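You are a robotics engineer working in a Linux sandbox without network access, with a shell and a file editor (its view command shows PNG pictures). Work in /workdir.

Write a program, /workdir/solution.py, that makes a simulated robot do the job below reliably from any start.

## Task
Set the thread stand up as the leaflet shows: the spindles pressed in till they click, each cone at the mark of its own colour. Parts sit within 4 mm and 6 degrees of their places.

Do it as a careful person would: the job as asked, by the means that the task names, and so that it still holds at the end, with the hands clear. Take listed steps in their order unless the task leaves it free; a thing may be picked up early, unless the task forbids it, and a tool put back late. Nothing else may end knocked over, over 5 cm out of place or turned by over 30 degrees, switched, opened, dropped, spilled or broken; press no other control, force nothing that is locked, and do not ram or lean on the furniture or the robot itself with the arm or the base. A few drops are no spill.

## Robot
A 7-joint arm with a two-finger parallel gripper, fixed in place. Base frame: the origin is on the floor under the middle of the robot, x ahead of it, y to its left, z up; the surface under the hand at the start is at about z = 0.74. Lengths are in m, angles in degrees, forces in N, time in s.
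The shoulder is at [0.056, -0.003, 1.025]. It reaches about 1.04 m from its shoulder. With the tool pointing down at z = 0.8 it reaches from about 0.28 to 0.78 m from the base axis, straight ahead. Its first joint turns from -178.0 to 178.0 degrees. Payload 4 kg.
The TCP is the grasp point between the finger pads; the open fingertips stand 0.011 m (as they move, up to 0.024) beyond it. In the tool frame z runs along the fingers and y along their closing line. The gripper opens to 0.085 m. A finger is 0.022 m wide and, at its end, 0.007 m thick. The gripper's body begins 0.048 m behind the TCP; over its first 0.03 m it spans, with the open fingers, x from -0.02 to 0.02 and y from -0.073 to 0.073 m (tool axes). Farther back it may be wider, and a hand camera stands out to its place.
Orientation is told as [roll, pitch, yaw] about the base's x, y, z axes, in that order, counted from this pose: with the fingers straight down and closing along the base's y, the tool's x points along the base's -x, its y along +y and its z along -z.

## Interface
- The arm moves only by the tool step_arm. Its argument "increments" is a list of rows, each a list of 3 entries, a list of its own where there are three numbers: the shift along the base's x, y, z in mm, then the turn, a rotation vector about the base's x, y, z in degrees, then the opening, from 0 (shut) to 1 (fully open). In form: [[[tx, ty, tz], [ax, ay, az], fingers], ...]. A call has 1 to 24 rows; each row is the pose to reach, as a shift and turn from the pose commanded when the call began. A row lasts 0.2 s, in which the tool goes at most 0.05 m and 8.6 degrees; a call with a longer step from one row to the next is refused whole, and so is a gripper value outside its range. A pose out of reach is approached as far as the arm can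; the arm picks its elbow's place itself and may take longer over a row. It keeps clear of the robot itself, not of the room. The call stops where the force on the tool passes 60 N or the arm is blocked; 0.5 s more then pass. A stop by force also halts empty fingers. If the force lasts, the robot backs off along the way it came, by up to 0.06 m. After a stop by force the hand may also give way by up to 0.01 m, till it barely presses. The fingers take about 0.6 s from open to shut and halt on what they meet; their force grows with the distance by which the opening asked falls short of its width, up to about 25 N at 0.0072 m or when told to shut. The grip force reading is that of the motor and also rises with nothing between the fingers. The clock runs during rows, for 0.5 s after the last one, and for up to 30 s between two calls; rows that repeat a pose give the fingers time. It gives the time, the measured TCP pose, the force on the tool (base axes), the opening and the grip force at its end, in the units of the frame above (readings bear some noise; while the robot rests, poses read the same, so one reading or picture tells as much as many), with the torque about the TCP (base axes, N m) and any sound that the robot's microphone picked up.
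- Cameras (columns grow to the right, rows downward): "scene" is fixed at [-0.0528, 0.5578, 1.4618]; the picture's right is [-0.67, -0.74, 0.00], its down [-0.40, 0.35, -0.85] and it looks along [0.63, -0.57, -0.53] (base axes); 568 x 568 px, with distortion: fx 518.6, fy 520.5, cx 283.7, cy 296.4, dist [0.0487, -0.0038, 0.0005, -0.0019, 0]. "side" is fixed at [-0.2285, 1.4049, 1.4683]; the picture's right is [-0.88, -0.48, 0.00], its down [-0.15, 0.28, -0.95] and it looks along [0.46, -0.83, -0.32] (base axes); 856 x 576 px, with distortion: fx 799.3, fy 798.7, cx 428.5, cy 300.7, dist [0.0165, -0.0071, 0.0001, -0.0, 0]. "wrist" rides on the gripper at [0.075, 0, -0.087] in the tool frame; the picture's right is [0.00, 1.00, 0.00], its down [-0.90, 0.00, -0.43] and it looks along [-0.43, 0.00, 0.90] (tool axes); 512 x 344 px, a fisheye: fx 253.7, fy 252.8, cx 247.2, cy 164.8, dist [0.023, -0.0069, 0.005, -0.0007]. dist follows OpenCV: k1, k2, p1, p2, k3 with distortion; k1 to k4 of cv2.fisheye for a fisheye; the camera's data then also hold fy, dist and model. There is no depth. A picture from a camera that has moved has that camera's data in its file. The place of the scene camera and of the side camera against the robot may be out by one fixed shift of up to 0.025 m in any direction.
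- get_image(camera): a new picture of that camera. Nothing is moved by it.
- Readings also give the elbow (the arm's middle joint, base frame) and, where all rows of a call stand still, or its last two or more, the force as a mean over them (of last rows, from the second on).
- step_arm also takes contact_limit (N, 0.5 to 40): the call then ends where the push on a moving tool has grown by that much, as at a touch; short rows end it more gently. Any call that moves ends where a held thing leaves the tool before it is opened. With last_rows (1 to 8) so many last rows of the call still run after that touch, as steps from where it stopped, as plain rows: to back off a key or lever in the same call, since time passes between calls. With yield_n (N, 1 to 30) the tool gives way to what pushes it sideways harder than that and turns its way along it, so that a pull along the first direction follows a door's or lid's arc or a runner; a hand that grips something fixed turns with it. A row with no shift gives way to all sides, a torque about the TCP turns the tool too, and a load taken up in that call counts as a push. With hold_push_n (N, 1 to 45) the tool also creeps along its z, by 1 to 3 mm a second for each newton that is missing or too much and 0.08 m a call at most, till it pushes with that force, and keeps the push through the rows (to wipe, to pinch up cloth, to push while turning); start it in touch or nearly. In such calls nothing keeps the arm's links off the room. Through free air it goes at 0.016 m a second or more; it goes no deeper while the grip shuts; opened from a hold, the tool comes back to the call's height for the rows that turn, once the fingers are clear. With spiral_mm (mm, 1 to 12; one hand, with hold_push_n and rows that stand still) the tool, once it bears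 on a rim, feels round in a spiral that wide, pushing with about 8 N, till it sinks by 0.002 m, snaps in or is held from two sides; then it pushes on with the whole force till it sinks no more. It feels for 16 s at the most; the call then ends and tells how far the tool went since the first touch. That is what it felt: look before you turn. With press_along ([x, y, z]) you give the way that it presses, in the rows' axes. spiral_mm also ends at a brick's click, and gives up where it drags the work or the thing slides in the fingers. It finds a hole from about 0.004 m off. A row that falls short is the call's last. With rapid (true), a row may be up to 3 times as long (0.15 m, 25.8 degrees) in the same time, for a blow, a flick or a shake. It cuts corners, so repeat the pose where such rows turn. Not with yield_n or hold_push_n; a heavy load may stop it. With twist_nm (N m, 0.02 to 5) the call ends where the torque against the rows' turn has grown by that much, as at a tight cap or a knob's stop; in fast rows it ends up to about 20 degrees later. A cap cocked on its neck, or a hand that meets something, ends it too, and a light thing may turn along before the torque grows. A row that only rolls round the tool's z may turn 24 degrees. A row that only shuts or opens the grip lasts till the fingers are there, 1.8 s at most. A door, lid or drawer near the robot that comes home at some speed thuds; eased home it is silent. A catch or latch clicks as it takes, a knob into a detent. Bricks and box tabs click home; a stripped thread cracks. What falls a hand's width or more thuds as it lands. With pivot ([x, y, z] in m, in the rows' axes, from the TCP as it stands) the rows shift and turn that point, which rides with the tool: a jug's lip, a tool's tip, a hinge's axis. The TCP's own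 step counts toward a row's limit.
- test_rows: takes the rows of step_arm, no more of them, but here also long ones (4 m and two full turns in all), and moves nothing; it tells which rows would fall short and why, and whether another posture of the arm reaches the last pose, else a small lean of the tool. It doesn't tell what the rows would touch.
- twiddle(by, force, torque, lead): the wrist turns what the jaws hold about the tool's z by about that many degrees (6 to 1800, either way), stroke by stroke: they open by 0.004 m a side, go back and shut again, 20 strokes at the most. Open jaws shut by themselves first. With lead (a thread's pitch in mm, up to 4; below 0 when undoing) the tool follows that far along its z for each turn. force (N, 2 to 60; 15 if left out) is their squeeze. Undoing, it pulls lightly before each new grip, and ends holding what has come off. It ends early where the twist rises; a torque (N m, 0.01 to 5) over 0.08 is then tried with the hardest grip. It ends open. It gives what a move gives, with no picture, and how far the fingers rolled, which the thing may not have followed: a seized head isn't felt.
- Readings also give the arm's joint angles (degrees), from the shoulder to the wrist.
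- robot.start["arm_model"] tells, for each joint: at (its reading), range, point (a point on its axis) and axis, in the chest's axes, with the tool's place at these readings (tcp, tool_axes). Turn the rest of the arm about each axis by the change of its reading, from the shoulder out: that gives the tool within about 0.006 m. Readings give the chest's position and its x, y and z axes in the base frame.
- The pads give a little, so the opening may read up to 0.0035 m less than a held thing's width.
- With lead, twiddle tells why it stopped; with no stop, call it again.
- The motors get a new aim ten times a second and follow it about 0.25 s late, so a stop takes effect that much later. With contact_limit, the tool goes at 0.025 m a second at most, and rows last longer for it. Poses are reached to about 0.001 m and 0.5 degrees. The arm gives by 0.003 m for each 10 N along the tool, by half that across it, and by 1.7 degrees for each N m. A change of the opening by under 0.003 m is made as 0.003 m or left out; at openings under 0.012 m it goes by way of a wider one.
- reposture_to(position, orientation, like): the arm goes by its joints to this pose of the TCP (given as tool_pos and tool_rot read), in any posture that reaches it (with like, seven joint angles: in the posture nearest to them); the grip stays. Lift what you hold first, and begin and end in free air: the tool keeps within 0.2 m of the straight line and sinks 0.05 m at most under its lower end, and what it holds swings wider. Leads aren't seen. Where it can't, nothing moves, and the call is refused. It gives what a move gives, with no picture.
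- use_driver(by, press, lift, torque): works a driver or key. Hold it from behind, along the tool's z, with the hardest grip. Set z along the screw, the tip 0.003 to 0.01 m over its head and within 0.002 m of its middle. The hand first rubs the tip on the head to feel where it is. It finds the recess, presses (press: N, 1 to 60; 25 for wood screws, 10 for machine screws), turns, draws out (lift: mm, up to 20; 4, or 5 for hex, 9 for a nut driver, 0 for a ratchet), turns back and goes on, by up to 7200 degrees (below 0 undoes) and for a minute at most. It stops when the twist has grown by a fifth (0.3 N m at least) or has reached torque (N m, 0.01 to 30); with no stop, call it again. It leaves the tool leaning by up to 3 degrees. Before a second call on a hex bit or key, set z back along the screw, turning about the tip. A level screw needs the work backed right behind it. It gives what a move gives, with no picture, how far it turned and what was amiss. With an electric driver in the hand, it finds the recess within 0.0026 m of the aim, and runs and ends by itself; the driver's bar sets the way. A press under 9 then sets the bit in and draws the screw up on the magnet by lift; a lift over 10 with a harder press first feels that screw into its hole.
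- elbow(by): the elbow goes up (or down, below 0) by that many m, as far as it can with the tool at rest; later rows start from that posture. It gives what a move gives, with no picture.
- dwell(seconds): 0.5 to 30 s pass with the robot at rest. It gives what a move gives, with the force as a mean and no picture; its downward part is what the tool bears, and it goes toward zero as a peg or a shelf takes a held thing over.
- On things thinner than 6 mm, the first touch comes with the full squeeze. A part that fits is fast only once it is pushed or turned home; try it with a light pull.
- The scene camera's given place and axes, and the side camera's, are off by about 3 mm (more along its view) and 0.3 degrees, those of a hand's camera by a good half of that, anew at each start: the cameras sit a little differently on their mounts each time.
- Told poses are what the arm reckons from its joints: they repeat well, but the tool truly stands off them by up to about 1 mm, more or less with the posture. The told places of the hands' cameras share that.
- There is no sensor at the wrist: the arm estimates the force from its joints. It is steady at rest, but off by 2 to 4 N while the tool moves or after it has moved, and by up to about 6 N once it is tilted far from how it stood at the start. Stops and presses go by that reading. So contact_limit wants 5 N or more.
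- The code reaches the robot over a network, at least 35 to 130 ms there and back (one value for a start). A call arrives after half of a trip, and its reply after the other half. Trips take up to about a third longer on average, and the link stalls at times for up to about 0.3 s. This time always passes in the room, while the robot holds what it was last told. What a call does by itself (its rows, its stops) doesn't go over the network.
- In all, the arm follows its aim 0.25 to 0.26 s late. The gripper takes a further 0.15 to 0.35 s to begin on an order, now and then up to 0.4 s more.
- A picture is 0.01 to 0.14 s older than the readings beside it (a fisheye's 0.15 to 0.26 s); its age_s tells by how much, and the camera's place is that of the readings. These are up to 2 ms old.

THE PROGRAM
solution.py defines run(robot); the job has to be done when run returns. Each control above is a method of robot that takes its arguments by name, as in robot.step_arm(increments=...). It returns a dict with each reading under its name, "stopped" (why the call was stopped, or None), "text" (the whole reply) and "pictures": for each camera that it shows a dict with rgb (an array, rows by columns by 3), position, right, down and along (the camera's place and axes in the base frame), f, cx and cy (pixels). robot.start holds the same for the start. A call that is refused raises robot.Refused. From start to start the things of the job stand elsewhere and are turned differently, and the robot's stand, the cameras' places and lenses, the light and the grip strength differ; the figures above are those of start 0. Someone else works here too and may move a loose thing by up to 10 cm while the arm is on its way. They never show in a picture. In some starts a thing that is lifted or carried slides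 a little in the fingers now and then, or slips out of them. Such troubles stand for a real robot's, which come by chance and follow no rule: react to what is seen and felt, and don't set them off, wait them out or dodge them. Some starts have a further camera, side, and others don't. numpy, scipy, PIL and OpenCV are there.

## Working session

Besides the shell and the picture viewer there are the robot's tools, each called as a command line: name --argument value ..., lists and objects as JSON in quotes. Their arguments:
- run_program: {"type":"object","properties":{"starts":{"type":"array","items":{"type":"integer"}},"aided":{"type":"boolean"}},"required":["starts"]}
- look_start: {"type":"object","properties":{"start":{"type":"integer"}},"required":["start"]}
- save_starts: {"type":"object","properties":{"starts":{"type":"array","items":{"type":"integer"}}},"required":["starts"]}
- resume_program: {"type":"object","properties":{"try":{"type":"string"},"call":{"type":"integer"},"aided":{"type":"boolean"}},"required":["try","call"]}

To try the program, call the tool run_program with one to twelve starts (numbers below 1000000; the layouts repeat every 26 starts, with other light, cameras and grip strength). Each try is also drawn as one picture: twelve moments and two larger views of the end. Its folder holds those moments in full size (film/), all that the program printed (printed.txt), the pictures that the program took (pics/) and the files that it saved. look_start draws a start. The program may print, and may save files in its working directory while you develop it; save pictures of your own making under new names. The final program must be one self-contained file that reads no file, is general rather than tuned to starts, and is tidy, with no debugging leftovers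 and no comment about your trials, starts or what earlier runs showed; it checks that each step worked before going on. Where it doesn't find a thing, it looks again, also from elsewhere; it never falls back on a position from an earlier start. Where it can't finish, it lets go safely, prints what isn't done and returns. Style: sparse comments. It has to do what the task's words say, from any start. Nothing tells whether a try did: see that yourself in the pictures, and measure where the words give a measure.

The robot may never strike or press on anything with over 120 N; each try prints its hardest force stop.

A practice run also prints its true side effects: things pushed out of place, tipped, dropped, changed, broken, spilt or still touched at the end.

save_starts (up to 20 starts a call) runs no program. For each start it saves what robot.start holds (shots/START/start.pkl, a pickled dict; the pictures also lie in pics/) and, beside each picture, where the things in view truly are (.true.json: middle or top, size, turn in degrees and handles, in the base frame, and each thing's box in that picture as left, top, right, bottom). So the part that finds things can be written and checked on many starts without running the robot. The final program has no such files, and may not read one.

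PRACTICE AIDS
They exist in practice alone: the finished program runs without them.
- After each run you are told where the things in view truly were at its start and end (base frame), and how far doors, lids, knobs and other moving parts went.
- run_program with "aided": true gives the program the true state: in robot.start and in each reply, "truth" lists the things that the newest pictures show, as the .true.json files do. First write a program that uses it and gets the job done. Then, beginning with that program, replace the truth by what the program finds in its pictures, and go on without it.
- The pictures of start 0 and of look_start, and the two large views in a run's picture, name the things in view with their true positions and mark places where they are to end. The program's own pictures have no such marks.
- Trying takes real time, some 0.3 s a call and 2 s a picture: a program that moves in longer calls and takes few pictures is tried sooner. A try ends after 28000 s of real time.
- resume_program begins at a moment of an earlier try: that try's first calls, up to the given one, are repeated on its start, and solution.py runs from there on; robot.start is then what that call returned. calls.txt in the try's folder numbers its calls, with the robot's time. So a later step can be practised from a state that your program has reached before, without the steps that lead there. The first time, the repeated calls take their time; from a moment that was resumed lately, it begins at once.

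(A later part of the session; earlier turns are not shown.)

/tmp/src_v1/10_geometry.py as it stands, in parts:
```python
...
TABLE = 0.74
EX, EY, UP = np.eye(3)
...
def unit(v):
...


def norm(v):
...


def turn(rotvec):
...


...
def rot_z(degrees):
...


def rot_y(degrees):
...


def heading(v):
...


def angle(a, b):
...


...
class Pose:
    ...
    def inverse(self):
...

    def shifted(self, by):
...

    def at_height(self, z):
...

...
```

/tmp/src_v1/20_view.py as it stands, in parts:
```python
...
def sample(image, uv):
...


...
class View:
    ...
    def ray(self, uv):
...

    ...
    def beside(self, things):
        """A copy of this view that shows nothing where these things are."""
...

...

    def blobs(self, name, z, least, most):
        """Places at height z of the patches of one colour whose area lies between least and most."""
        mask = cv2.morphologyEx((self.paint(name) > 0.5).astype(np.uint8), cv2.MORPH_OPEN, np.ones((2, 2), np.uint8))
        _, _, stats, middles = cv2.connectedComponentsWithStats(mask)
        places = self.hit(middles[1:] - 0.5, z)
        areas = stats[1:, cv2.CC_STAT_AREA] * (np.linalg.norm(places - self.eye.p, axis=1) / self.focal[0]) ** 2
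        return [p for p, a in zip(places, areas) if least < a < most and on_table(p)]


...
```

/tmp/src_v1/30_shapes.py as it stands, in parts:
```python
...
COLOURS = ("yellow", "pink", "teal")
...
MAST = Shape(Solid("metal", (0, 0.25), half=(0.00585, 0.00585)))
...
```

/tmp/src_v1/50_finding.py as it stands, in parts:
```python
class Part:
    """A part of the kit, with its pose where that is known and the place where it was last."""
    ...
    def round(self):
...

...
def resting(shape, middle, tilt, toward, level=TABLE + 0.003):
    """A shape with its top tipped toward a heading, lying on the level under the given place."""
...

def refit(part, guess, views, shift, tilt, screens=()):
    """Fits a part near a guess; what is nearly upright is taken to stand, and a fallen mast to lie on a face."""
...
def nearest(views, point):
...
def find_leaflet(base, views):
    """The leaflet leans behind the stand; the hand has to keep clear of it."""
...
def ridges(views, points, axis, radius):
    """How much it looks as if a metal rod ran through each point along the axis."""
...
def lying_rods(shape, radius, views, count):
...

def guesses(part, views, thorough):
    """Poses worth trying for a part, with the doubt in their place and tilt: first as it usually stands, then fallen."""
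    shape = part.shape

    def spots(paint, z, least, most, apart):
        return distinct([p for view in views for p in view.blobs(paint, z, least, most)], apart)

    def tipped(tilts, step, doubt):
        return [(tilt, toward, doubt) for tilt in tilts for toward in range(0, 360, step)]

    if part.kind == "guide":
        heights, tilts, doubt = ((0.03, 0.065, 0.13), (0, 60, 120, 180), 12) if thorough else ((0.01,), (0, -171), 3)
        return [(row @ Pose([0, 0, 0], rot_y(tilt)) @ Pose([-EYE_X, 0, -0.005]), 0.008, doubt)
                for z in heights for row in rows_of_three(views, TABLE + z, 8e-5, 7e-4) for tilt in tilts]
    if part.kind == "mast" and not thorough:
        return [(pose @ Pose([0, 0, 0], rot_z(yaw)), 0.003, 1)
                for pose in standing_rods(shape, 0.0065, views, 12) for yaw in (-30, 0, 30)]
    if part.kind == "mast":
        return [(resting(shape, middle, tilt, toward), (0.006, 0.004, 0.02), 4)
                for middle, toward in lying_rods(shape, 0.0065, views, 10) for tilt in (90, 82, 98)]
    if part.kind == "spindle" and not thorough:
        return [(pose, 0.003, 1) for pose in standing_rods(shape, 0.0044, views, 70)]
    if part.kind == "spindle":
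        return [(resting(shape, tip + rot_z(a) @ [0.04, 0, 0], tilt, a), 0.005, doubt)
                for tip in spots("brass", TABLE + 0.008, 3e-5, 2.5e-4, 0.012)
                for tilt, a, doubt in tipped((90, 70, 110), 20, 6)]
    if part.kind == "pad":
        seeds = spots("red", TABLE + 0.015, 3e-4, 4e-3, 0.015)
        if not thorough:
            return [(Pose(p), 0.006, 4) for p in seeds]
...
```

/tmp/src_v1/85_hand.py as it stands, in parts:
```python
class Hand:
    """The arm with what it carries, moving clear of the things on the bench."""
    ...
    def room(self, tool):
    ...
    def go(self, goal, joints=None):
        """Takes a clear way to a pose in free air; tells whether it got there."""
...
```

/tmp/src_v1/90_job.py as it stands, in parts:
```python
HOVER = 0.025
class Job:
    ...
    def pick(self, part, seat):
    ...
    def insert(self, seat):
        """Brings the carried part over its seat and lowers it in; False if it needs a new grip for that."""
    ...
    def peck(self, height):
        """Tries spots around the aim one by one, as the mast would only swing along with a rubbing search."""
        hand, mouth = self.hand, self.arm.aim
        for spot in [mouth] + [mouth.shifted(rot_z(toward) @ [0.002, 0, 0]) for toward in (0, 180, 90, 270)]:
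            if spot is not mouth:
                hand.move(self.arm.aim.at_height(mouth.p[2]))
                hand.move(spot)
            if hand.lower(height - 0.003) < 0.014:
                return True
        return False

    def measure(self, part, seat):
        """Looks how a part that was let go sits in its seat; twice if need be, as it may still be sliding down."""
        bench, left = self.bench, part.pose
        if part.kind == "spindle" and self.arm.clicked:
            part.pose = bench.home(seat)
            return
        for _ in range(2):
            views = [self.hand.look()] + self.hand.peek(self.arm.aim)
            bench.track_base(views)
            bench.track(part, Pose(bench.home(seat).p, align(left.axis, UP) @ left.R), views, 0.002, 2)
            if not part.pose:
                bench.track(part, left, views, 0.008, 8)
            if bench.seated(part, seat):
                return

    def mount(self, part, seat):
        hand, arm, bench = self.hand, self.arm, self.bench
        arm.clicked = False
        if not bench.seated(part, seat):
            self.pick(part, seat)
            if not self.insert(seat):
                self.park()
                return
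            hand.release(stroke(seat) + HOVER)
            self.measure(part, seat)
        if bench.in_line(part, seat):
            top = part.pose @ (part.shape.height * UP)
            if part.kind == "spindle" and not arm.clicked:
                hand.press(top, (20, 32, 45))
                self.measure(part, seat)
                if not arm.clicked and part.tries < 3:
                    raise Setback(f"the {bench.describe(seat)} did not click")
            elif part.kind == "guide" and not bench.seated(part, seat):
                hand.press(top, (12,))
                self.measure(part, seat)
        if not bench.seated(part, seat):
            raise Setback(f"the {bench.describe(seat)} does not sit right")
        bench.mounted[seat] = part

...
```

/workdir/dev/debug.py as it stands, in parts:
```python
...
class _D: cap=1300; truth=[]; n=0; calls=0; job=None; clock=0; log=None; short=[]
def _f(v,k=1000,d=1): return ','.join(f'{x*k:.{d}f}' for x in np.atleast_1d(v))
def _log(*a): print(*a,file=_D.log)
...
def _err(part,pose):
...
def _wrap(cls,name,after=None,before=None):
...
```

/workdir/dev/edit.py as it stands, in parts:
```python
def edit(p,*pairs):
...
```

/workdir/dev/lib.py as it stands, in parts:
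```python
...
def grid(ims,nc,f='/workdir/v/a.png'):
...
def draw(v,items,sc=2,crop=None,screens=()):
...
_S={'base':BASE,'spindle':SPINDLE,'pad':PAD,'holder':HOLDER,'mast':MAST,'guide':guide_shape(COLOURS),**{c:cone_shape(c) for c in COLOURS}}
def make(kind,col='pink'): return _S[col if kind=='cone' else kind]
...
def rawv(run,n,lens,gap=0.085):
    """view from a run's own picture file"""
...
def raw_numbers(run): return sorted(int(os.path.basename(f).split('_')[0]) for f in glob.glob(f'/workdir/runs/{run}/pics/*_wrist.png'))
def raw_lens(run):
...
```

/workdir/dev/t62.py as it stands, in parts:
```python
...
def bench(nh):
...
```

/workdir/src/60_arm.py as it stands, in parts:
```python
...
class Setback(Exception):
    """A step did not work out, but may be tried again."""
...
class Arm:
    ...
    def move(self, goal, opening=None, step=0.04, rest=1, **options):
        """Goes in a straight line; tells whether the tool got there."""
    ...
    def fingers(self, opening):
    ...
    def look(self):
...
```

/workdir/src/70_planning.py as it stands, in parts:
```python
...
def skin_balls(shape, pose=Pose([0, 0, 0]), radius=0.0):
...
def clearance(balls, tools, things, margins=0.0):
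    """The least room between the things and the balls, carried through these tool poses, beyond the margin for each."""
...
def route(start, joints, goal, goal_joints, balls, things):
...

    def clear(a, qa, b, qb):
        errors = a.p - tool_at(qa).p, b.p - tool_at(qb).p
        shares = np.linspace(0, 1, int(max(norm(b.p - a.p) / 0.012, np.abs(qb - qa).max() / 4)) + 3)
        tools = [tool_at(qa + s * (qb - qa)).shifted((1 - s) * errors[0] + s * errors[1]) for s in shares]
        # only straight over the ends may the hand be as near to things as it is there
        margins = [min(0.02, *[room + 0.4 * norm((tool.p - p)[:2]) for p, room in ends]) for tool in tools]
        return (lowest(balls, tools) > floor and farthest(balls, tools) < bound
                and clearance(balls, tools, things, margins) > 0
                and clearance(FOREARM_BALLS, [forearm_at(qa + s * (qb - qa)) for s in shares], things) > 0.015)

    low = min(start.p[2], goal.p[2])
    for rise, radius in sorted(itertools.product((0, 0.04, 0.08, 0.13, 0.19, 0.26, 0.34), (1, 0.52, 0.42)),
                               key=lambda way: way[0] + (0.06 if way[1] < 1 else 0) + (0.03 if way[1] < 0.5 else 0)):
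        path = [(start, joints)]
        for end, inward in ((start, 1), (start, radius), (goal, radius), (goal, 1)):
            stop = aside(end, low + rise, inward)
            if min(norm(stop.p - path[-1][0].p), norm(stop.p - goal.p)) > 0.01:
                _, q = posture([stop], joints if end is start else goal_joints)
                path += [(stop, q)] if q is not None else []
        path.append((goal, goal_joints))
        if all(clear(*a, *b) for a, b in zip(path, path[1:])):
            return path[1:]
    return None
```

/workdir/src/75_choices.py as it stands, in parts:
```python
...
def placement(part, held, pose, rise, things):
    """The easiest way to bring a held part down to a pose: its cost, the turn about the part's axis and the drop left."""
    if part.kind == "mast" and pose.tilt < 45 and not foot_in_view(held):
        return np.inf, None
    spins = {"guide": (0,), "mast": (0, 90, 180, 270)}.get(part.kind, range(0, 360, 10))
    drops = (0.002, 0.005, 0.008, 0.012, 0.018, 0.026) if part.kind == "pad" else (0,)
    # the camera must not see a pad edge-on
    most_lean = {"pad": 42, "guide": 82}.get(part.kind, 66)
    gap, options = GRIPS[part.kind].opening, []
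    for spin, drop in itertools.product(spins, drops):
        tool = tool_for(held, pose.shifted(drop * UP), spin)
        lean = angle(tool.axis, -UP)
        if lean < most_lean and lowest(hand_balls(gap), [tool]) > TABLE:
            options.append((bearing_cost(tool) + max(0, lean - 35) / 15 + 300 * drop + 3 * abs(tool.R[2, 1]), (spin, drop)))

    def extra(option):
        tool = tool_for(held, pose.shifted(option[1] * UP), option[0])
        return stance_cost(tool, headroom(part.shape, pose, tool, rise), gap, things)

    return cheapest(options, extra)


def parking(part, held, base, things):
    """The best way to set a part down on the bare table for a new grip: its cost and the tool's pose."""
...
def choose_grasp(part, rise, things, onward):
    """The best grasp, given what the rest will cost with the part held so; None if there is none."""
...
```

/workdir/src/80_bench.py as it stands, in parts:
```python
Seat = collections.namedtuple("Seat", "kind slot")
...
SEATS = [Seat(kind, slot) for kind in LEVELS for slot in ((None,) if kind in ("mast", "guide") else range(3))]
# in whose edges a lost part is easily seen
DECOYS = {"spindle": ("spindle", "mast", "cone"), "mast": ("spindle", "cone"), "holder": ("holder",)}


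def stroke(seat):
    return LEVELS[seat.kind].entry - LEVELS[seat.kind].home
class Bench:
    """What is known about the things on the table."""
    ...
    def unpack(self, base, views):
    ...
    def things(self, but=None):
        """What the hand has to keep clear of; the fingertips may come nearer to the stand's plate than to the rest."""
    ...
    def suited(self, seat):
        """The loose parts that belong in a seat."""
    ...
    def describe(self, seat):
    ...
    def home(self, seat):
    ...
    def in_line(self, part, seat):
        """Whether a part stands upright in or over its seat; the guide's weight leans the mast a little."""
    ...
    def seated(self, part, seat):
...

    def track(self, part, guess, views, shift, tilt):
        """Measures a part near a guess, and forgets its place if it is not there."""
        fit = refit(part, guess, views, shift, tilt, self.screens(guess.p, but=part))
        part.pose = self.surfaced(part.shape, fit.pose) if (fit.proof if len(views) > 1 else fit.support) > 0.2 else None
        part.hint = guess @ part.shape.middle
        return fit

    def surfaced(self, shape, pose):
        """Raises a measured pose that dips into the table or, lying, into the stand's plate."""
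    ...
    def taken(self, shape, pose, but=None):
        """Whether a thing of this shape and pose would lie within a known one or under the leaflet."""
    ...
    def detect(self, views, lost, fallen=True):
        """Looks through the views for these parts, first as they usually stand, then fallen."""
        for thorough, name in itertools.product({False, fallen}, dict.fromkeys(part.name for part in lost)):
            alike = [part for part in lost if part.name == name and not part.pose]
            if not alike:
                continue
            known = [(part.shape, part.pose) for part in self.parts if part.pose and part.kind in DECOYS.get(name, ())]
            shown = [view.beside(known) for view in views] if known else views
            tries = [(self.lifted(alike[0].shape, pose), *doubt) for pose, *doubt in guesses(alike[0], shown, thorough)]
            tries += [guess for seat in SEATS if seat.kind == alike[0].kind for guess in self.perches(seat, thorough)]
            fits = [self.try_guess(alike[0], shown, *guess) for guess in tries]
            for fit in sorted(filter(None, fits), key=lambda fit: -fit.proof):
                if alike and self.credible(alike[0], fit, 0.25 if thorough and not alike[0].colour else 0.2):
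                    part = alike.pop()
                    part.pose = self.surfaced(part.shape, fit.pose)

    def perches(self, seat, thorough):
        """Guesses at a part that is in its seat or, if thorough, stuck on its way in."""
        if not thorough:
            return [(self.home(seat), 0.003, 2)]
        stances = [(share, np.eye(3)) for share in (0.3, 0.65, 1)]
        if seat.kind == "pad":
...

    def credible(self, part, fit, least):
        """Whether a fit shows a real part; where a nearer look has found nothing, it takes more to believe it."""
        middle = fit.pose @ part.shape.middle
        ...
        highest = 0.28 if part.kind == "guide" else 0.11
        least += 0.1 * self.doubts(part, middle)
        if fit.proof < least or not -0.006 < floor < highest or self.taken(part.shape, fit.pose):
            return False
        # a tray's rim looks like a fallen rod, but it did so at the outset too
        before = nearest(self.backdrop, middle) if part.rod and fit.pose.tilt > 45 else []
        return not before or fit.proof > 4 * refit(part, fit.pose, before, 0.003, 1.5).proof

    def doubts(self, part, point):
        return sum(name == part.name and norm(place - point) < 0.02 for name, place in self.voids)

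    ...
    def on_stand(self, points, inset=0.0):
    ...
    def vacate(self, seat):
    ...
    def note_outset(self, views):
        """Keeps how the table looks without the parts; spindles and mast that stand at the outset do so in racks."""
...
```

```bash
cd /workdir && python3 - <<'EOF'
import sys; sys.path.insert(0,'dev')
from edit import edit
edit('src/70_planning.py',('''    def clear(a, qa, b, qb):''','''    def clear(margin, a, qa, b, qb):'''),
('''min(0.02, *[room''','''min(margin, *[room'''),
('''    for rise, radius in sorted(itertools.product((0, 0.04, 0.08, 0.13, 0.19, 0.26, 0.34), (1, 0.52, 0.42)),
                               key=lambda way: way[0] + (0.06 if way[1] < 1 else 0) + (0.03 if way[1] < 0.5 else 0)):
''','''    ways = sorted(itertools.product((0, 0.04, 0.08, 0.13, 0.19, 0.26, 0.34), (1, 0.52, 0.42)),
                  key=lambda way: way[0] + (0.06 if way[1] < 1 else 0) + (0.03 if way[1] < 0.5 else 0))
    for margin, (rise, radius) in itertools.product((0.02, 0.012), ways):
'''),
('clear(*a, *b)','clear(margin, *a, *b)'))
edit('src/20_view.py',('''    def blobs(self''','''    def strokes(self):
        """The rays to both ends of each long, straight edge."""
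        grey = np.clip(self.rgb.mean(2) / self.level * 150, 0, 255).astype(np.uint8)
        ends = np.reshape(cv2.createLineSegmentDetector().detect(grey)[0], (-1, 2, 2))
        ends = ends[np.linalg.norm(ends[:, 0] - ends[:, 1], axis=1) > 25]
        return self.ray(ends[(sample(self.free, ends) > 0.99).any(1)])

    def blobs(self'''))
edit('src/50_finding.py',('''def guesses(part''','''def leaning_rods(shape, radius, views, count):
    """Poses of a rod that rises aslant from the table, found where the planes of straight edges in two views meet."""
    found = []
    for one, other in itertools.combinations(views, 2):
        rays, planes = one.strokes()[:, None], np.cross(*np.moveaxis(other.strokes(), 1, 0))[None, :, None]
        reach = (planes @ (other.eye.p - one.eye.p)) / ((planes * rays).sum(-1) + 1e-9)
        ends = (one.eye.p + reach[..., None] * rays).reshape(-1, 2, 3)
        axes = unit(ends[:, 1] - ends[:, 0])
        axes *= np.sign(axes[:, 2:])
        along = (ends[..., 2] - TABLE - 0.01) / (axes[:, 2:] + 1e-9)
        keep = (axes[:, 2] > 0.2) & (along.min(1) > -0.02) & (along.max(1) < shape.height + 0.03)
        feet, axes = (ends[:, 0] - along[:, :1] * axes)[keep], axes[keep]
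        for side in (-radius, radius) if len(feet) else ():
            starts = feet + side * unit(np.cross(axes, feet - one.eye.p))
            points = starts[:, None] + axes[:, None] * np.linspace(0.01, shape.height - 0.01, 24)[:, None]
            found += zip(ridges(views, points, axes[:, None], radius).mean(1), starts, axes)
    found.sort(key=lambda line: -line[0])
    return [Pose(foot, rot_z(heading(axis)) @ rot_y(angle(axis, UP))) for _, foot, axis in found[:count]]


def guesses(part'''))
EOF
cat > dev/t74.py <<'EOF'
exec(open('/workdir/dev/lib.py').read())
run='031_start332'; L,b=raw_lens(run)
B=Bench(); B.base=b; B.colours=COLOURS
cones=[(make('cone',c),B.home(Seat('cone',i))) for i,c in enumerate(COLOURS)]
ims=[]
for ns,gap in (([641,643,645],.085),([698,700,702],.085),([689,691,693],.085),([521,524,528],.085)):
    V=[rawv(run,n,L,gap) for n in ns]; W=[v.beside(cones) for v in V]; t=time.time(); G=leaning_rods(MAST,0.0065,W,10); print(ns,[len(v.strokes()) for v in W],'%.1fs'%(time.time()-t))
    P=Part('mast',MAST); F=[refit(P,g,W,(0.006,0.004,0.015),3,cones) for g in G]
    for g,f in zip(G,F): print('  ',(g@MAST.middle*1e3).round(),'%.0f %.0f'%(g.tilt,heading(g.axis)),'-> proof %.2f'%f.proof,f.by_view,(f.pose@MAST.middle*1e3).round(),'%.1f %.0f'%(f.pose.tilt,heading(f.pose.axis)))
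    f=max(F,key=lambda f:f.proof); ims+=[draw(v,[(MAST,f.pose)],1,screens=cones) for v in V]
grid(ims,3)
EOF
python3 dev/t74.py
```

```text
[641, 643, 645] [83, 87, 92] 0.2s
   [ 836. -147.  828.] 49 -167 -> proof 0.38 [0.28 0.6  0.34] [ 837. -150.  809.] 48.3 -161
   [ 688. -101.  868.] 21 -1 -> proof 0.61 [0.63 0.68 0.48] [ 690. -101.  879.] 21.4 -1
   [ 688. -101.  871.] 16 -6 -> proof 0.61 [0.62 0.68 0.48] [ 690. -101.  879.] 21.2 -1
   [ 683. -101.  867.] 20 -1 -> proof 0.61 [0.63 0.68 0.48] [ 690. -101.  879.] 21.4 -1
   [ 683. -101.  867.] 20 -1 -> proof 0.61 [0.63 0.68 0.47] [ 690. -101.  879.] 21.5 -1
   [ 682. -101.  867.] 20 -1 -> proof 0.61 [0.63 0.68 0.48] [ 690. -101.  879.] 21.5 -1
   [ 682. -101.  867.] 20 -1 -> proof 0.62 [0.64 0.68 0.48] [ 690. -101.  879.] 21.5 -1
   [ 682. -101.  867.] 20 -2 -> proof 0.61 [0.63 0.68 0.48] [ 690. -101.  879.] 21.4 -1
   [ 682. -101.  865.] 23 1 -> proof 0.62 [0.64 0.68 0.47] [ 690. -101.  879.] 21.5 -1
   [ 681. -101.  865.] 22 0 -> proof 0.62 [0.64 0.68 0.47] [ 690. -101.  879.] 21.6 -1
[698, 700, 702] [68, 70, 76] 0.2s
   [ 718. -119.  802.] 63 -125 -> proof 0.30 [0.31 0.23 0.34] [ 716. -123.  813.] 61.2 -126
   [697. -29. 821.] 53 152 -> proof 0.24 [0.19 0.24 0.29] [698. -28. 822.] 51.2 157
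   [ 756. -187.  788.] 70 -112 -> proof 0.30 [0.3  0.31 0.25] [ 755. -184.  785.] 69.2 -111
   [687. -36. 827.] 49 174 -> proof 0.78 [0.8  0.74 0.78] [692. -36. 825.] 49.2 174
   [ 727. -119.  812.] 63 -125 -> proof 0.30 [0.31 0.25 0.35] [ 724. -115.  806.] 61.0 -126
   [1081. -906.  871.] 14 133 -> proof 0.06 [0.11 0.   0.04] [1082. -905.  873.] 13.5 125
   [545. -99. 778.] 76 98 -> proof 0.29 [0.39 0.24 0.29] [554. -98. 762.] 79.9 95
   [504. -92. 864.] 28 169 -> proof 0.11 [0.14 0.04 0.11] [507. -90. 861.] 28.4 168
   [ 504. -171.  859.] 32 144 -> proof 0.11 [0.13 0.05 0.11] [ 507. -169.  856.] 32.8 141
   [688. -24. 825.] 50 165 -> proof 0.48 [0.44 0.49 0.48] [678. -15. 837.] 50.8 163
[689, 691, 693] [85, 89, 78] 0.3s
   [ 931. -447.  781.] 73 123 -> proof 0.26 [0.26 0.31 0.18] [ 931. -452.  780.] 75.0 126
   [ 853. -178.  815.] 61 161 -> proof 0.25 [0.36 0.21 0.  ] [ 844. -179.  807.] 60.6 163
   [695.  55. 825.] 51 -138 -> proof 0.15 [0.27 0.1  0.12] [700.  58. 808.] 52.1 -136
   [702.  71. 821.] 53 -135 -> proof 0.14 [0.14 0.1  0.16] [695.  70. 820.] 53.1 -133
   [683.  12. 814.] 61 -116 -> proof 0.21 [0.3  0.25 0.05] [675.  10. 821.] 61.9 -117
   [709. -27. 830.] 48 -158 -> proof 0.24 [0.06 0.29 0.33] [711. -16. 818.] 45.7 -163
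   [657. -22. 850.] 40 -159 -> proof 0.13 [0.08 0.36 0.02] [656. -17. 851.] 38.7 -164
   [657. -25. 851.] 39 -160 -> proof 0.16 [0.11 0.39 0.03] [655. -21. 852.] 38.4 -166
   [662. -17. 843.] 39 -159 -> proof 0.23 [0.44 0.19 0.01] [671. -16. 837.] 42.2 -158
   [703.  76. 822.] 53 -135 -> proof 0.16 [0.16 0.11 0.19] [699.  77. 817.] 52.1 -135
[521, 524, 528] [44, 49, 56] 0.2s
   [742.  13. 790.] 69 117 -> proof 0.25 [0.2  0.53 0.07] [742.   7. 793.] 67.9 118
   [748. -49. 787.] 76 114 -> proof 0.22 [0.1  0.56 0.11] [750. -52. 789.] 72.2 113
   [ 733. -118.  798.] 70 124 -> proof 0.21 [0.07 0.55 0.14] [ 737. -116.  804.] 67.0 120
   [ 515. -292.  780.] 74 32 -> proof 0.22 [0.23 0.27 0.14] [ 514. -289.  781.] 76.3 32
   [744. -63. 790.] 74 -110 -> proof 0.21 [0.12 0.55 0.1 ] [749. -53. 789.] 73.7 -104
   [ 510. -161.  812.] 58 123 -> proof 0.16 [0.14 0.04 0.45] [ 514. -161.  808.] 55.7 121
   [ 509. -161.  812.] 58 123 -> proof 0.16 [0.14 0.04 0.44] [ 514. -161.  808.] 55.5 121
   [ 587. -248.  808.] 63 175 -> proof 0.19 [0.24 0.19 0.13] [ 576. -245.  818.] 62.7 175
   [ 756. -222.  783.] 72 122 -> proof 0.25 [0.3  0.25 0.2 ] [ 759. -230.  782.] 70.8 118
   [ 761. -135.  792.] 73 112 -> proof 0.27 [0.18 0.62 0.1 ] [ 759. -142.  786.] 76.1 109
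```

View /workdir/v/a.png

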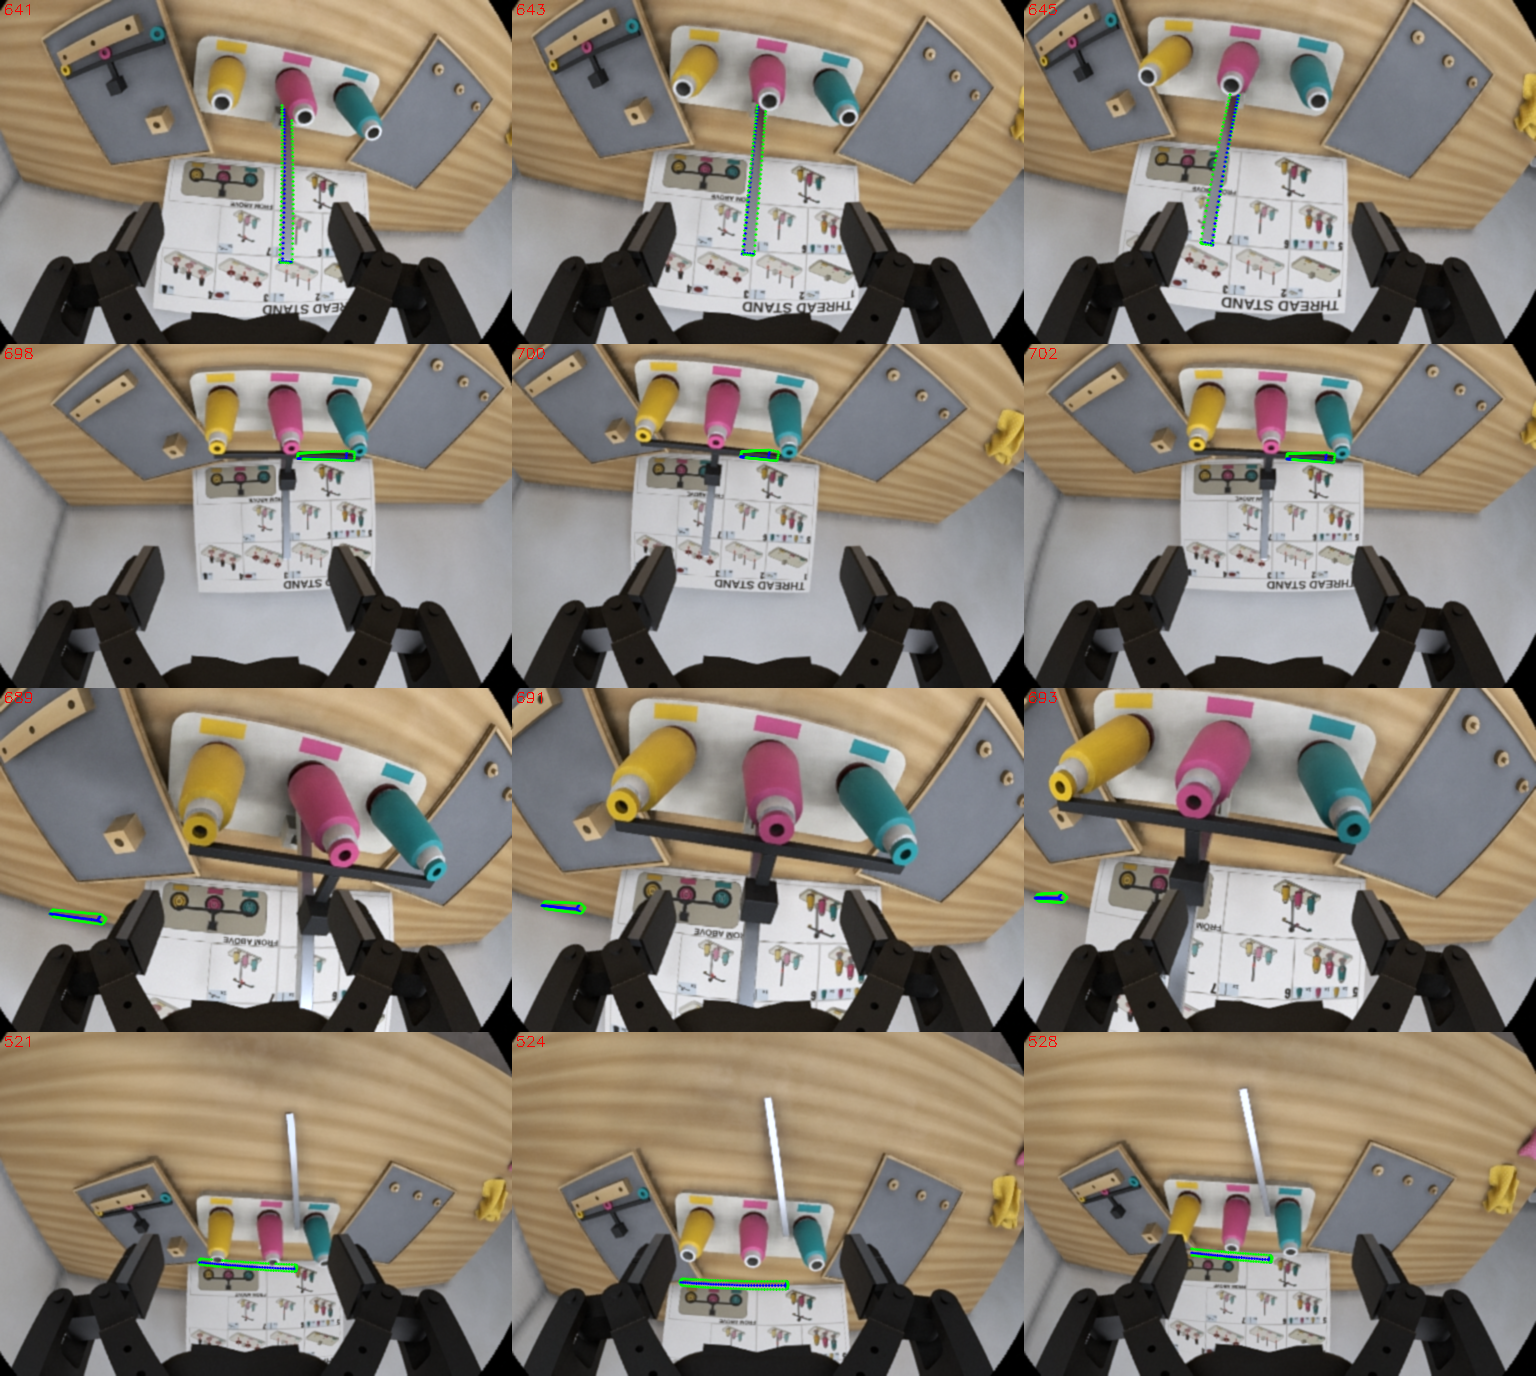

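```bash
cd /workdir && python3 - <<'EOF'
import sys; sys.path.insert(0,'dev')
from edit import edit
edit('src/50_finding.py',('''        rays, planes = one.strokes()[:, None], np.cross(*np.moveaxis(other.strokes(), 1, 0))[None, :, None]
        reach = (planes @ (other.eye.p - one.eye.p)) / ((planes * rays).sum(-1) + 1e-9)
        ends = (one.eye.p + reach[..., None] * rays).reshape(-1, 2, 3)
''','''        strokes = one.strokes(), other.strokes()
        planes = [unit(np.cross(rays[:, 0], rays[:, 1])) for rays in strokes]
        i, k = np.nonzero(np.abs(planes[0] @ planes[1].T) < np.cos(np.radians(7)))
        rays, normals = strokes[0][i], planes[1][k, None]
        ends = one.eye.p + rays * (normals @ (other.eye.p - one.eye.p) / ((normals * rays).sum(-1) + 1e-9))[..., None]
'''),
('''    if part.kind == "mast":
        return [(resting(shape, middle, tilt, toward), (0.006, 0.004, 0.02), 4)
                for middle, toward in lying_rods(shape, 0.0065, views, 10) for tilt in (90, 82, 98)]
''','''    if part.kind == "mast":
        poses = [resting(shape, middle, tilt, toward)
                 for middle, toward in lying_rods(shape, 0.0065, views, 10) for tilt in (90, 82, 98)]
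        return [(pose, (0.006, 0.004, 0.02), 4) for pose in poses + leaning_rods(shape, 0.0065, views, 14)]
'''))
edit('src/80_bench.py',('''        # a tray's rim looks like a fallen rod, but it did so at the outset too
        before = nearest(self.backdrop, middle) if part.rod and fit.pose.tilt > 45 else []
''','''        if part.kind == "mast" and (fit.proof < 0.3 or not self.upheld(part, fit.pose)):
            return False
        # a tray's rim looks like a fallen rod, but it did so at the outset too
        before = nearest(self.backdrop, middle) if part.rod and fit.pose.tilt > 10 else []
'''),
('''    def doubts(self''','''    def upheld(self, part, pose):
        """Whether a rod could rest so: if it is aslant, it has to lean on something."""
        balls = skin_balls(part.shape, pose)
        raised = balls[balls[:, 2] > balls[:, 2].min() + 0.015]
        return not 10 < pose.tilt < 78 or -0.012 < clearance(raised, [Pose([0, 0, 0])], self.things(part)) < 0.015

    def doubts(self'''))
EOF
python3 dev/t74.py | cut -c1-110; cat dev/t48.py; grep -h "detect mast" runs/0*/log.txt | grep -v None | wc -l;  grep -h "track mast" runs/0*/log.txt | awk '{print $4}' | sort | uniq -c | tr '\n' ' '
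```

```text
[641, 643, 645] [83, 87, 92] 0.2s
   [ 688. -101.  868.] 21 -1 -> proof 0.61 [0.63 0.68 0.48] [ 690. -101.  879.] 21.4 -1
   [ 688. -101.  871.] 16 -6 -> proof 0.61 [0.62 0.68 0.48] [ 690. -101.  879.] 21.2 -1
   [ 683. -101.  867.] 20 -1 -> proof 0.61 [0.63 0.68 0.48] [ 690. -101.  879.] 21.4 -1
   [ 683. -101.  867.] 20 -1 -> proof 0.61 [0.63 0.68 0.48] [ 690. -101.  879.] 21.5 -1
   [ 682. -101.  867.] 20 -1 -> proof 0.61 [0.63 0.68 0.48] [ 690. -101.  879.] 21.5 -1
   [ 682. -101.  867.] 20 -1 -> proof 0.62 [0.64 0.68 0.48] [ 690. -101.  879.] 21.5 -1
   [ 682. -101.  867.] 20 -2 -> proof 0.61 [0.63 0.68 0.48] [ 690. -101.  879.] 21.4 -1
   [ 682. -101.  865.] 23 1 -> proof 0.62 [0.64 0.68 0.48] [ 690. -101.  879.] 21.6 -1
   [ 681. -101.  865.] 22 0 -> proof 0.62 [0.64 0.68 0.47] [ 690. -101.  879.] 21.6 -1
   [ 683. -101.  869.] 18 -1 -> proof 0.61 [0.63 0.69 0.49] [ 690. -101.  879.] 21.2 -1
[698, 700, 702] [68, 70, 76] 0.2s
   [ 504. -171.  859.] 32 144 -> proof 0.11 [0.13 0.05 0.11] [ 507. -169.  856.] 32.8 141
   [ 504. -177.  859.] 32 145 -> proof 0.08 [0.12 0.02 0.08] [ 508. -176.  856.] 32.8 141
   [913. -78. 818.] 57 2 -> proof 0.19 [0.1  0.2  0.27] [900. -76. 809.] 58.8 4
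   [ 686. -101.  866.] 21 -2 -> proof 0.42 [0.41 0.43 0.42] [ 692. -101.  877.] 22.9 -1
   [775. -88. 859.] 29 1 -> proof 0.25 [0.26 0.22 0.25] [782. -84. 849.] 30.4 -1
   [770. -88. 849.] 38 3 -> proof 0.19 [0.32 0.09 0.18] [778. -87. 853.] 37.4 4
   [ 504. -164.  861.] 31 149 -> proof 0.11 [0.13 0.04 0.11] [ 512. -168.  848.] 32.7 142
   [825. -81. 849.] 38 3 -> proof 0.29 [0.28 0.25 0.36] [842. -80. 868.] 40.2 3
   [ 505. -167.  852.] 33 151 -> proof 0.04 [0.04 0.06 0.04] [ 509. -165.  843.] 34.6 145
   [ 506. -182.  850.] 34 147 -> proof 0.02 [0.04 0.02 0.02] [ 508. -189.  842.] 34.1 146
[689, 691, 693] [85, 89, 78] 0.3s
   [ 853. -178.  815.] 61 161 -> proof 0.25 [0.36 0.21 0.  ] [ 844. -179.  807.] 60.6 163
   [695.  55. 825.] 51 -138 -> proof 0.15 [0.27 0.1  0.12] [700.  58. 808.] 52.0 -136
   [702.  71. 821.] 53 -135 -> proof 0.14 [0.14 0.1  0.16] [695.  70. 820.] 53.1 -133
   [709. -27. 830.] 48 -158 -> proof 0.24 [0.05 0.29 0.33] [711. -16. 818.] 45.7 -163
   [657. -22. 850.] 40 -159 -> proof 0.13 [0.08 0.36 0.02] [656. -17. 851.] 38.7 -164
   [657. -25. 851.] 39 -160 -> proof 0.16 [0.11 0.39 0.03] [655. -21. 852.] 38.4 -166
   [662. -17. 843.] 39 -159 -> proof 0.23 [0.44 0.19 0.01] [671. -16. 837.] 42.2 -158
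   [703.  76. 822.] 53 -135 -> proof 0.16 [0.16 0.11 0.19] [699.  77. 817.] 52.1 -135
   [661. -28. 841.] 46 -142 -> proof 0.05 [0.12 0.05 0.04] [674. -19. 818.] 49.2 -140
   [667. -15. 840.] 41 -159 -> proof 0.24 [0.41 0.22 0.02] [675. -14. 831.] 41.8 -160
[521, 524, 528] [44, 49, 56] 0.2s
   [742.  13. 790.] 69 117 -> proof 0.25 [0.2  0.53 0.07] [743.   6. 792.] 68.1 118
   [ 733. -118.  798.] 70 124 -> proof 0.21 [0.07 0.55 0.14] [ 736. -115.  805.] 66.9 120
   [744. -63. 790.] 74 -110 -> proof 0.21 [0.12 0.55 0.1 ] [749. -53. 789.] 73.7 -104
   [ 510. -161.  812.] 58 123 -> proof 0.16 [0.14 0.04 0.44] [ 514. -161.  808.] 55.6 121
   [ 509. -161.  812.] 58 123 -> proof 0.16 [0.14 0.04 0.44] [ 514. -161.  808.] 55.5 121
   [ 587. -248.  808.] 63 175 -> proof 0.19 [0.24 0.19 0.13] [ 576. -245.  818.] 62.7 175
   [ 756. -222.  783.] 72 122 -> proof 0.25 [0.3  0.25 0.2 ] [ 759. -230.  782.] 70.9 118
   [ 761. -135.  792.] 73 112 -> proof 0.27 [0.18 0.62 0.1 ] [ 759. -142.  786.] 76.1 109
   [ 505. -151.  815.] 56 124 -> proof 0.17 [0.15 0.04 0.44] [ 513. -157.  810.] 52.9 125
   [ 752. -135.  782.] 73 112 -> proof 0.25 [0.14 0.62 0.12] [ 761. -149.  784.] 74.1 111
exec(open('/workdir/dev/lib.py').read())
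import re
from multiprocessing import Pool
DN={'spool spindle':'spindle','felt pad':'pad','cone holder':'holder','guide mast':'mast','thread guide':'guide','pink thread cone':'pink cone','teal thread cone':'teal cone','yellow thread cone':'yellow cone'}
def one(run):
    L=open(f'/workdir/runs/{run}/log.txt').read().split('\n'); pics=[]; cal=[]
    for l in L:
        m=re.match(r' +pic v(\d+)',l)
        if m: pics.append(int(m[1]))
        if l.startswith('calib'): cal.append(len(pics))
        if len(cal)==2: break
    ref=rv(run,cal[1]+1); V=[rv(run,n,ref.lens) for n in range(1,cal[0]+2)]; B0=bench_of(ref); B=Bench(); B.unpack(B0.base,V); B.leaflet=B0.leaflet
    t0=time.time(); B.detect(V,list(B.parts)); B.note_outset(V); s=f'{run} {time.time()-t0:.0f}s'; T=[t for v in V for t in v.truth]; worst=0
    for p in B.parts:
        if not p.pose: s+=f' MISSING {p.name}'; continue
        m=p.pose@(np.array([-0.0285,0,0.012]) if p.kind=='guide' else p.shape.middle); e=min(norm(m-t['centre']) for t in T if DN.get(t['name'])==p.name)*1e3; worst=max(worst,e)
        if e>6: s+=f' OFF {p.name} {e:.0f}'
    s+=f' worst {worst:.1f} |'; t0=time.time()
    for seat in SEATS:
        P=[p for p in B.suited(seat) if p.pose]
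        if not P: continue
        p=min(P,key=lambda p:norm(p.pose.p-B.base.p)); th=B.things(but=p)
        g=choose_grasp(p,0,th,lambda held: placement(p,held,B.home(seat),stroke(seat)+HOVER,th)[0]); tag=''
        if not g: g=choose_grasp(p,0,th,lambda held: parking(p,held,B.base,th)[0]); tag='P'
        s+=f" {p.kind[0]}{'L' if p.pose.tilt>20 else ''}{g.lean if g else 'X'}{tag}"+('' if not g or g.height==GRIPS[p.kind].heights[0] else f'h{g.height}')+('N' if g and g.opening<GRIPS[p.kind].opening else '')
        p.pose=B.home(seat); B.mounted[seat]=p
    return s+f' {time.time()-t0:.0f}s'
if __name__=='__main__':
    runs=sorted(os.path.basename(r) for pat in sys.argv[1:] for r in glob.glob('/workdir/runs/'+pat))
    with Pool(2) as P:
        for s in P.imap(one,runs): print(s,flush=True)
70
      2 0.00       1 0.12       2 0.14       2 0.15       1 0.16       1 0.20       1 0.22       1 0.24       1 0.37       1 0.39       4 0.41       1 0.42       3 0.43       4 0.44       3 0.45       6 0.46       7 0.47       8 0.48      12 0.49      17 0.50       7 0.51       7 0.52      11 0.53      10 0.54       5 0.55       4 0.56      14 0.57      11 0.58       6 0.59       8 0.60       1 0.61       1 0.62       2 0.63       1 0.64       2 0.65       2 0.67       1 0.68 
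```

```bash
cd /workdir && python3 - <<'EOF'
import sys; sys.path.insert(0,'dev')
from edit import edit
edit('src/80_bench.py',
('''self.credible(alike[0], fit, 0.25 if thorough and not alike[0].colour else 0.2):''','''self.credible(alike[0], fit, thorough):'''),
('''    def credible(self, part, fit, least):''','''    def credible(self, part, fit, thorough):'''),
('''        least += 0.1 * self.doubts(part, middle)
        if fit.proof < least or not -0.006 < floor < highest or self.taken(part.shape, fit.pose):
            return False
        if part.kind == "mast" and (fit.proof < 0.3 or not self.upheld(part, fit.pose)):
            return False
''','''        least = 0.25 if thorough and not part.colour else 0.2
        aslant = part.kind == "mast" and 10 < fit.pose.tilt < 78
        if aslant or (part.kind == "mast" and not thorough and self.on_stand(fit.pose.p)):
            least = MAST_PROOF
        if fit.proof < least + 0.1 * self.doubts(part, middle) or not -0.006 < floor < highest:
            return False
        if self.taken(part.shape, fit.pose) or (aslant and not self.propped(part, fit.pose)):
            return False
'''),
('''    def upheld(self, part, pose):
        """Whether a rod could rest so: if it is aslant, it has to lean on something."""
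        balls = skin_balls(part.shape, pose)
        raised = balls[balls[:, 2] > balls[:, 2].min() + 0.015]
        return not 10 < pose.tilt < 78 or -0.012 < clearance(raised, [Pose([0, 0, 0])], self.things(part)) < 0.015
''','''    def propped(self, part, pose):
        """Whether a part in this pose leans on a known thing."""
        balls = skin_balls(part.shape)
        heights = (pose @ part.shape.skin)[:, 2]
        return -0.012 < clearance(balls[heights > heights.min() + 0.015], [pose], self.things(part)) < 0.015
'''),
('''for share in (0.3, 0.65, 1)]''','''for share in (0, 0.3, 0.65, 1)]'''),
('''"holder": ("holder",)}
''','''"holder": ("holder",)}
# a mast that leans away from the camera half looks like an upright one, and so do the leaflet's lines
MAST_PROOF = 0.35
'''),
('''    def track(self, part, guess, views, shift, tilt):''','''    def track(self, part, guess, views, shift, tilt, least=0.2):'''),
('''        part.pose = self.surfaced(part.shape, fit.pose) if (fit.proof if len(views) > 1 else fit.support) > 0.2 else None
''','''        seen = (fit.proof if len(views) > 1 else fit.support) > least
        part.pose = self.surfaced(part.shape, fit.pose) if seen else None
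'''))
edit('src/90_job.py',
('''        bench, left = self.bench, part.pose
''','''        bench, left, least = self.bench, part.pose, MAST_PROOF if part.kind == "mast" else 0.2
'''),
('''@ left.R), views, 0.002, 2)''','''@ left.R), views, 0.002, 2, least)'''),
('''bench.track(part, left, views, 0.008, 8)''','''bench.track(part, left, views, 0.008, 8, least)'''),
('''        for spot in [mouth] + [mouth.shifted(rot_z(toward) @ [0.002, 0, 0]) for toward in (0, 180, 90, 270)]:
            if spot is not mouth:
                hand.move(self.arm.aim.at_height(mouth.p[2]))
                hand.move(spot)
''','''        closing = mouth.R @ EY
        for ahead, aside in ((0, 0), (2, 0), (-2, 0), (0, 2), (0, -2), (4, 0), (-4, 0), (6, 0), (-6, 0)):
            if ahead or aside:
                hand.move(self.arm.aim.at_height(mouth.p[2]))
                hand.move(mouth.shifted((ahead * np.cross(closing, UP) + aside * closing) / 1000))
'''),
('''        if not bench.seated(part, seat):
            raise Setback(f"the {bench.describe(seat)} does not sit right")
''','''        if not bench.seated(part, seat):
            if part.kind == "guide" and part.tries > 1 and not bench.in_line(part, seat):
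                bench.vacate(Seat("mast", None))
            raise Setback(f"the {bench.describe(seat)} does not sit right")
'''))
EOF
cat > dev/x_topple.py <<'EOF'

# practice only: the mast is dropped aslant on its way, several times a try
_D.cap=1500; _VIRTUAL=True; _CYCLES=3; _leg=Hand.leg; _S=dict(armed=True,cycles=0)
def _virtual(job,r):
    B=job.bench
    for seat in SEATS[:12]:
        p=B.suited(seat)[0]
        if p.pose: B.racks.append((p.shape,p.pose))
        p.pose=B.home(seat); B.mounted[seat]=p
if _VIRTUAL: _wrap(Job,'get_bearings',_virtual)
def _topple(H):
    A=H.arm; B=H.bench; rng=np.random.default_rng(int(abs(A.tool.p.sum())*1e5)+_S['cycles'])
    for _ in range(60):
        foot=B.base@[rng.uniform(-.02,.09),rng.uniform(-.3,-.05),rng.uniform(.055,.08)]
        R=turn(rot_z(rng.uniform(0,360))@EX*np.radians(rng.uniform(6,14)))
        tool=Pose(foot,R@(A.tool@H.held).R)@H.held.inverse()
        if H.room(tool)>0.015 and H.go(tool): break
    _log('!! TEST DROP mast',_f(A.tool.p)); _D.short.append('testdrop'); A.fingers(0.06); A.move(A.aim.shifted(.05*UP)); A.fingers(0); H.look()
_insert=Job.insert
def _dinsert(job,seat):
    if seat.kind=='mast' and _S['armed']: _S['armed']=False; _topple(job.hand)
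    return _insert(job,seat)
Job.insert=_dinsert
_mount=Job.mount
def _dmount(job,part,seat):
    _mount(job,part,seat)
    if seat.kind=='mast' and seat in job.bench.mounted and not _S['armed']:
        _S['cycles']+=1; print('cycle',_S['cycles'],'t',_D.clock,_err(part,part.pose))
        if _S['cycles']<_CYCLES:
            _S['armed']=True; del job.bench.mounted[seat]; part.tries=part.cramped=0; part.shunned=[]; job.pick(part,seat); job.insert(seat)
Job.mount=_dmount
EOF
dev/build.sh topple; cat > dev/t75.py <<'EOF'
exec(open('/workdir/dev/lib.py').read())
run='031_start332'; L,b=raw_lens(run)
V0=[rawv(run,n,L) for n in raw_numbers(run)[1:8]]
B=Bench(); B.unpack(b,V0); B.leaflet=find_leaflet(b,V0); B.detect(V0,list(B.parts)); B.note_outset(V0)
for seat in SEATS[:12]:
    p=B.suited(seat)[0]; p.pose=B.home(seat); B.mounted[seat]=p
P=[p for p in B.parts if p.kind=='mast'][0]; seat=Seat('mast',None)
for ns in ([521,524,528],[641,643,645],[648,654,656]):
    V=[rawv(run,n,L) for n in ns]; P.pose=None; t=time.time(); B.detect(V,[P]); print(ns,P.pose and (P.middle*1e3,P.pose.tilt),'%.1fs'%(time.time()-t))
    if P.pose:
        th=B.things(but=P); g=choose_grasp(P,0,th,lambda held:placement(P,held,B.home(seat),stroke(seat)+HOVER,th)[0]); print('  direct',g and (g.height,g.lean))
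        g=choose_grasp(P,0,th,lambda held:parking(P,held,B.base,th)[0]); print('  park',g and (g.height,g.lean))
EOF
python3 dev/t75.py; timeout 400 python3 dev/t48.py '027_start26[58]'
```

```text
2004 solution.py
[521, 524, 528] (array([508.68, -67.07, 760.35]), 83.32167811538048) 5.7s
  direct None
  park (0.23, 80)
[641, 643, 645] (array([700.99, -98.73, 868.03]), 3.4393062958600105) 3.5s
  direct (0.23, 25)
  park (0.23, 20)
[648, 654, 656] None 5.0s
027_start265 49s worst 4.4 | s15 s15 s15 p25 p25 p20 h15 h15 h15 c15 c15 c15 m25 g15 57s
027_start268 52s worst 4.3 | s15 s15 s15 p25 p25 p10 h15 h15 h15 c15 c15 c15 m20 g15 44s
```

```bash
cd /workdir && python3 - <<'EOF'
import sys; sys.path.insert(0,'dev')
from edit import edit
edit('src/80_bench.py',
('''(part.kind == "mast" and not thorough and self.on_stand(fit.pose.p)):''','''(part.kind == "mast" and part.tries and not thorough):'''))
edit('src/50_finding.py',('''        return [(pose, (0.006, 0.004, 0.02), 4) for pose in poses + leaning_rods(shape, 0.0065, views, 14)]
''','''        poses += leaning_rods(shape, 0.0065, views, 14)
        return [(pose, (0.006, 0.004, 0.02), 4) for pose in poses] + guesses(part, views, False)
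'''))
edit('src/75_choices.py',('''if part.kind == "pad" else (0,)
''','''if part.kind == "pad" else (0,)
    if part.kind == "mast" and pose.tilt > 45:
        drops = (0, 0.005, 0.01, 0.018)
'''))
EOF
sed -i 's/P.pose=None; t=/P.pose=None; P.tries=1; t=/' dev/t75.py; python3 dev/t75.py; dev/build.sh topple
```

```text
[521, 524, 528] (array([508.68, -67.07, 760.35]), 83.32167811538048) 8.7s
  direct None
  park (0.125, 80)
[641, 643, 645] (array([ 690.11, -100.79,  879.11]), 21.518392945772824) 12.3s
  direct (0.125, 45)
  park (0.125, 50)
[648, 654, 656] None 6.4s
2007 solution.py
```

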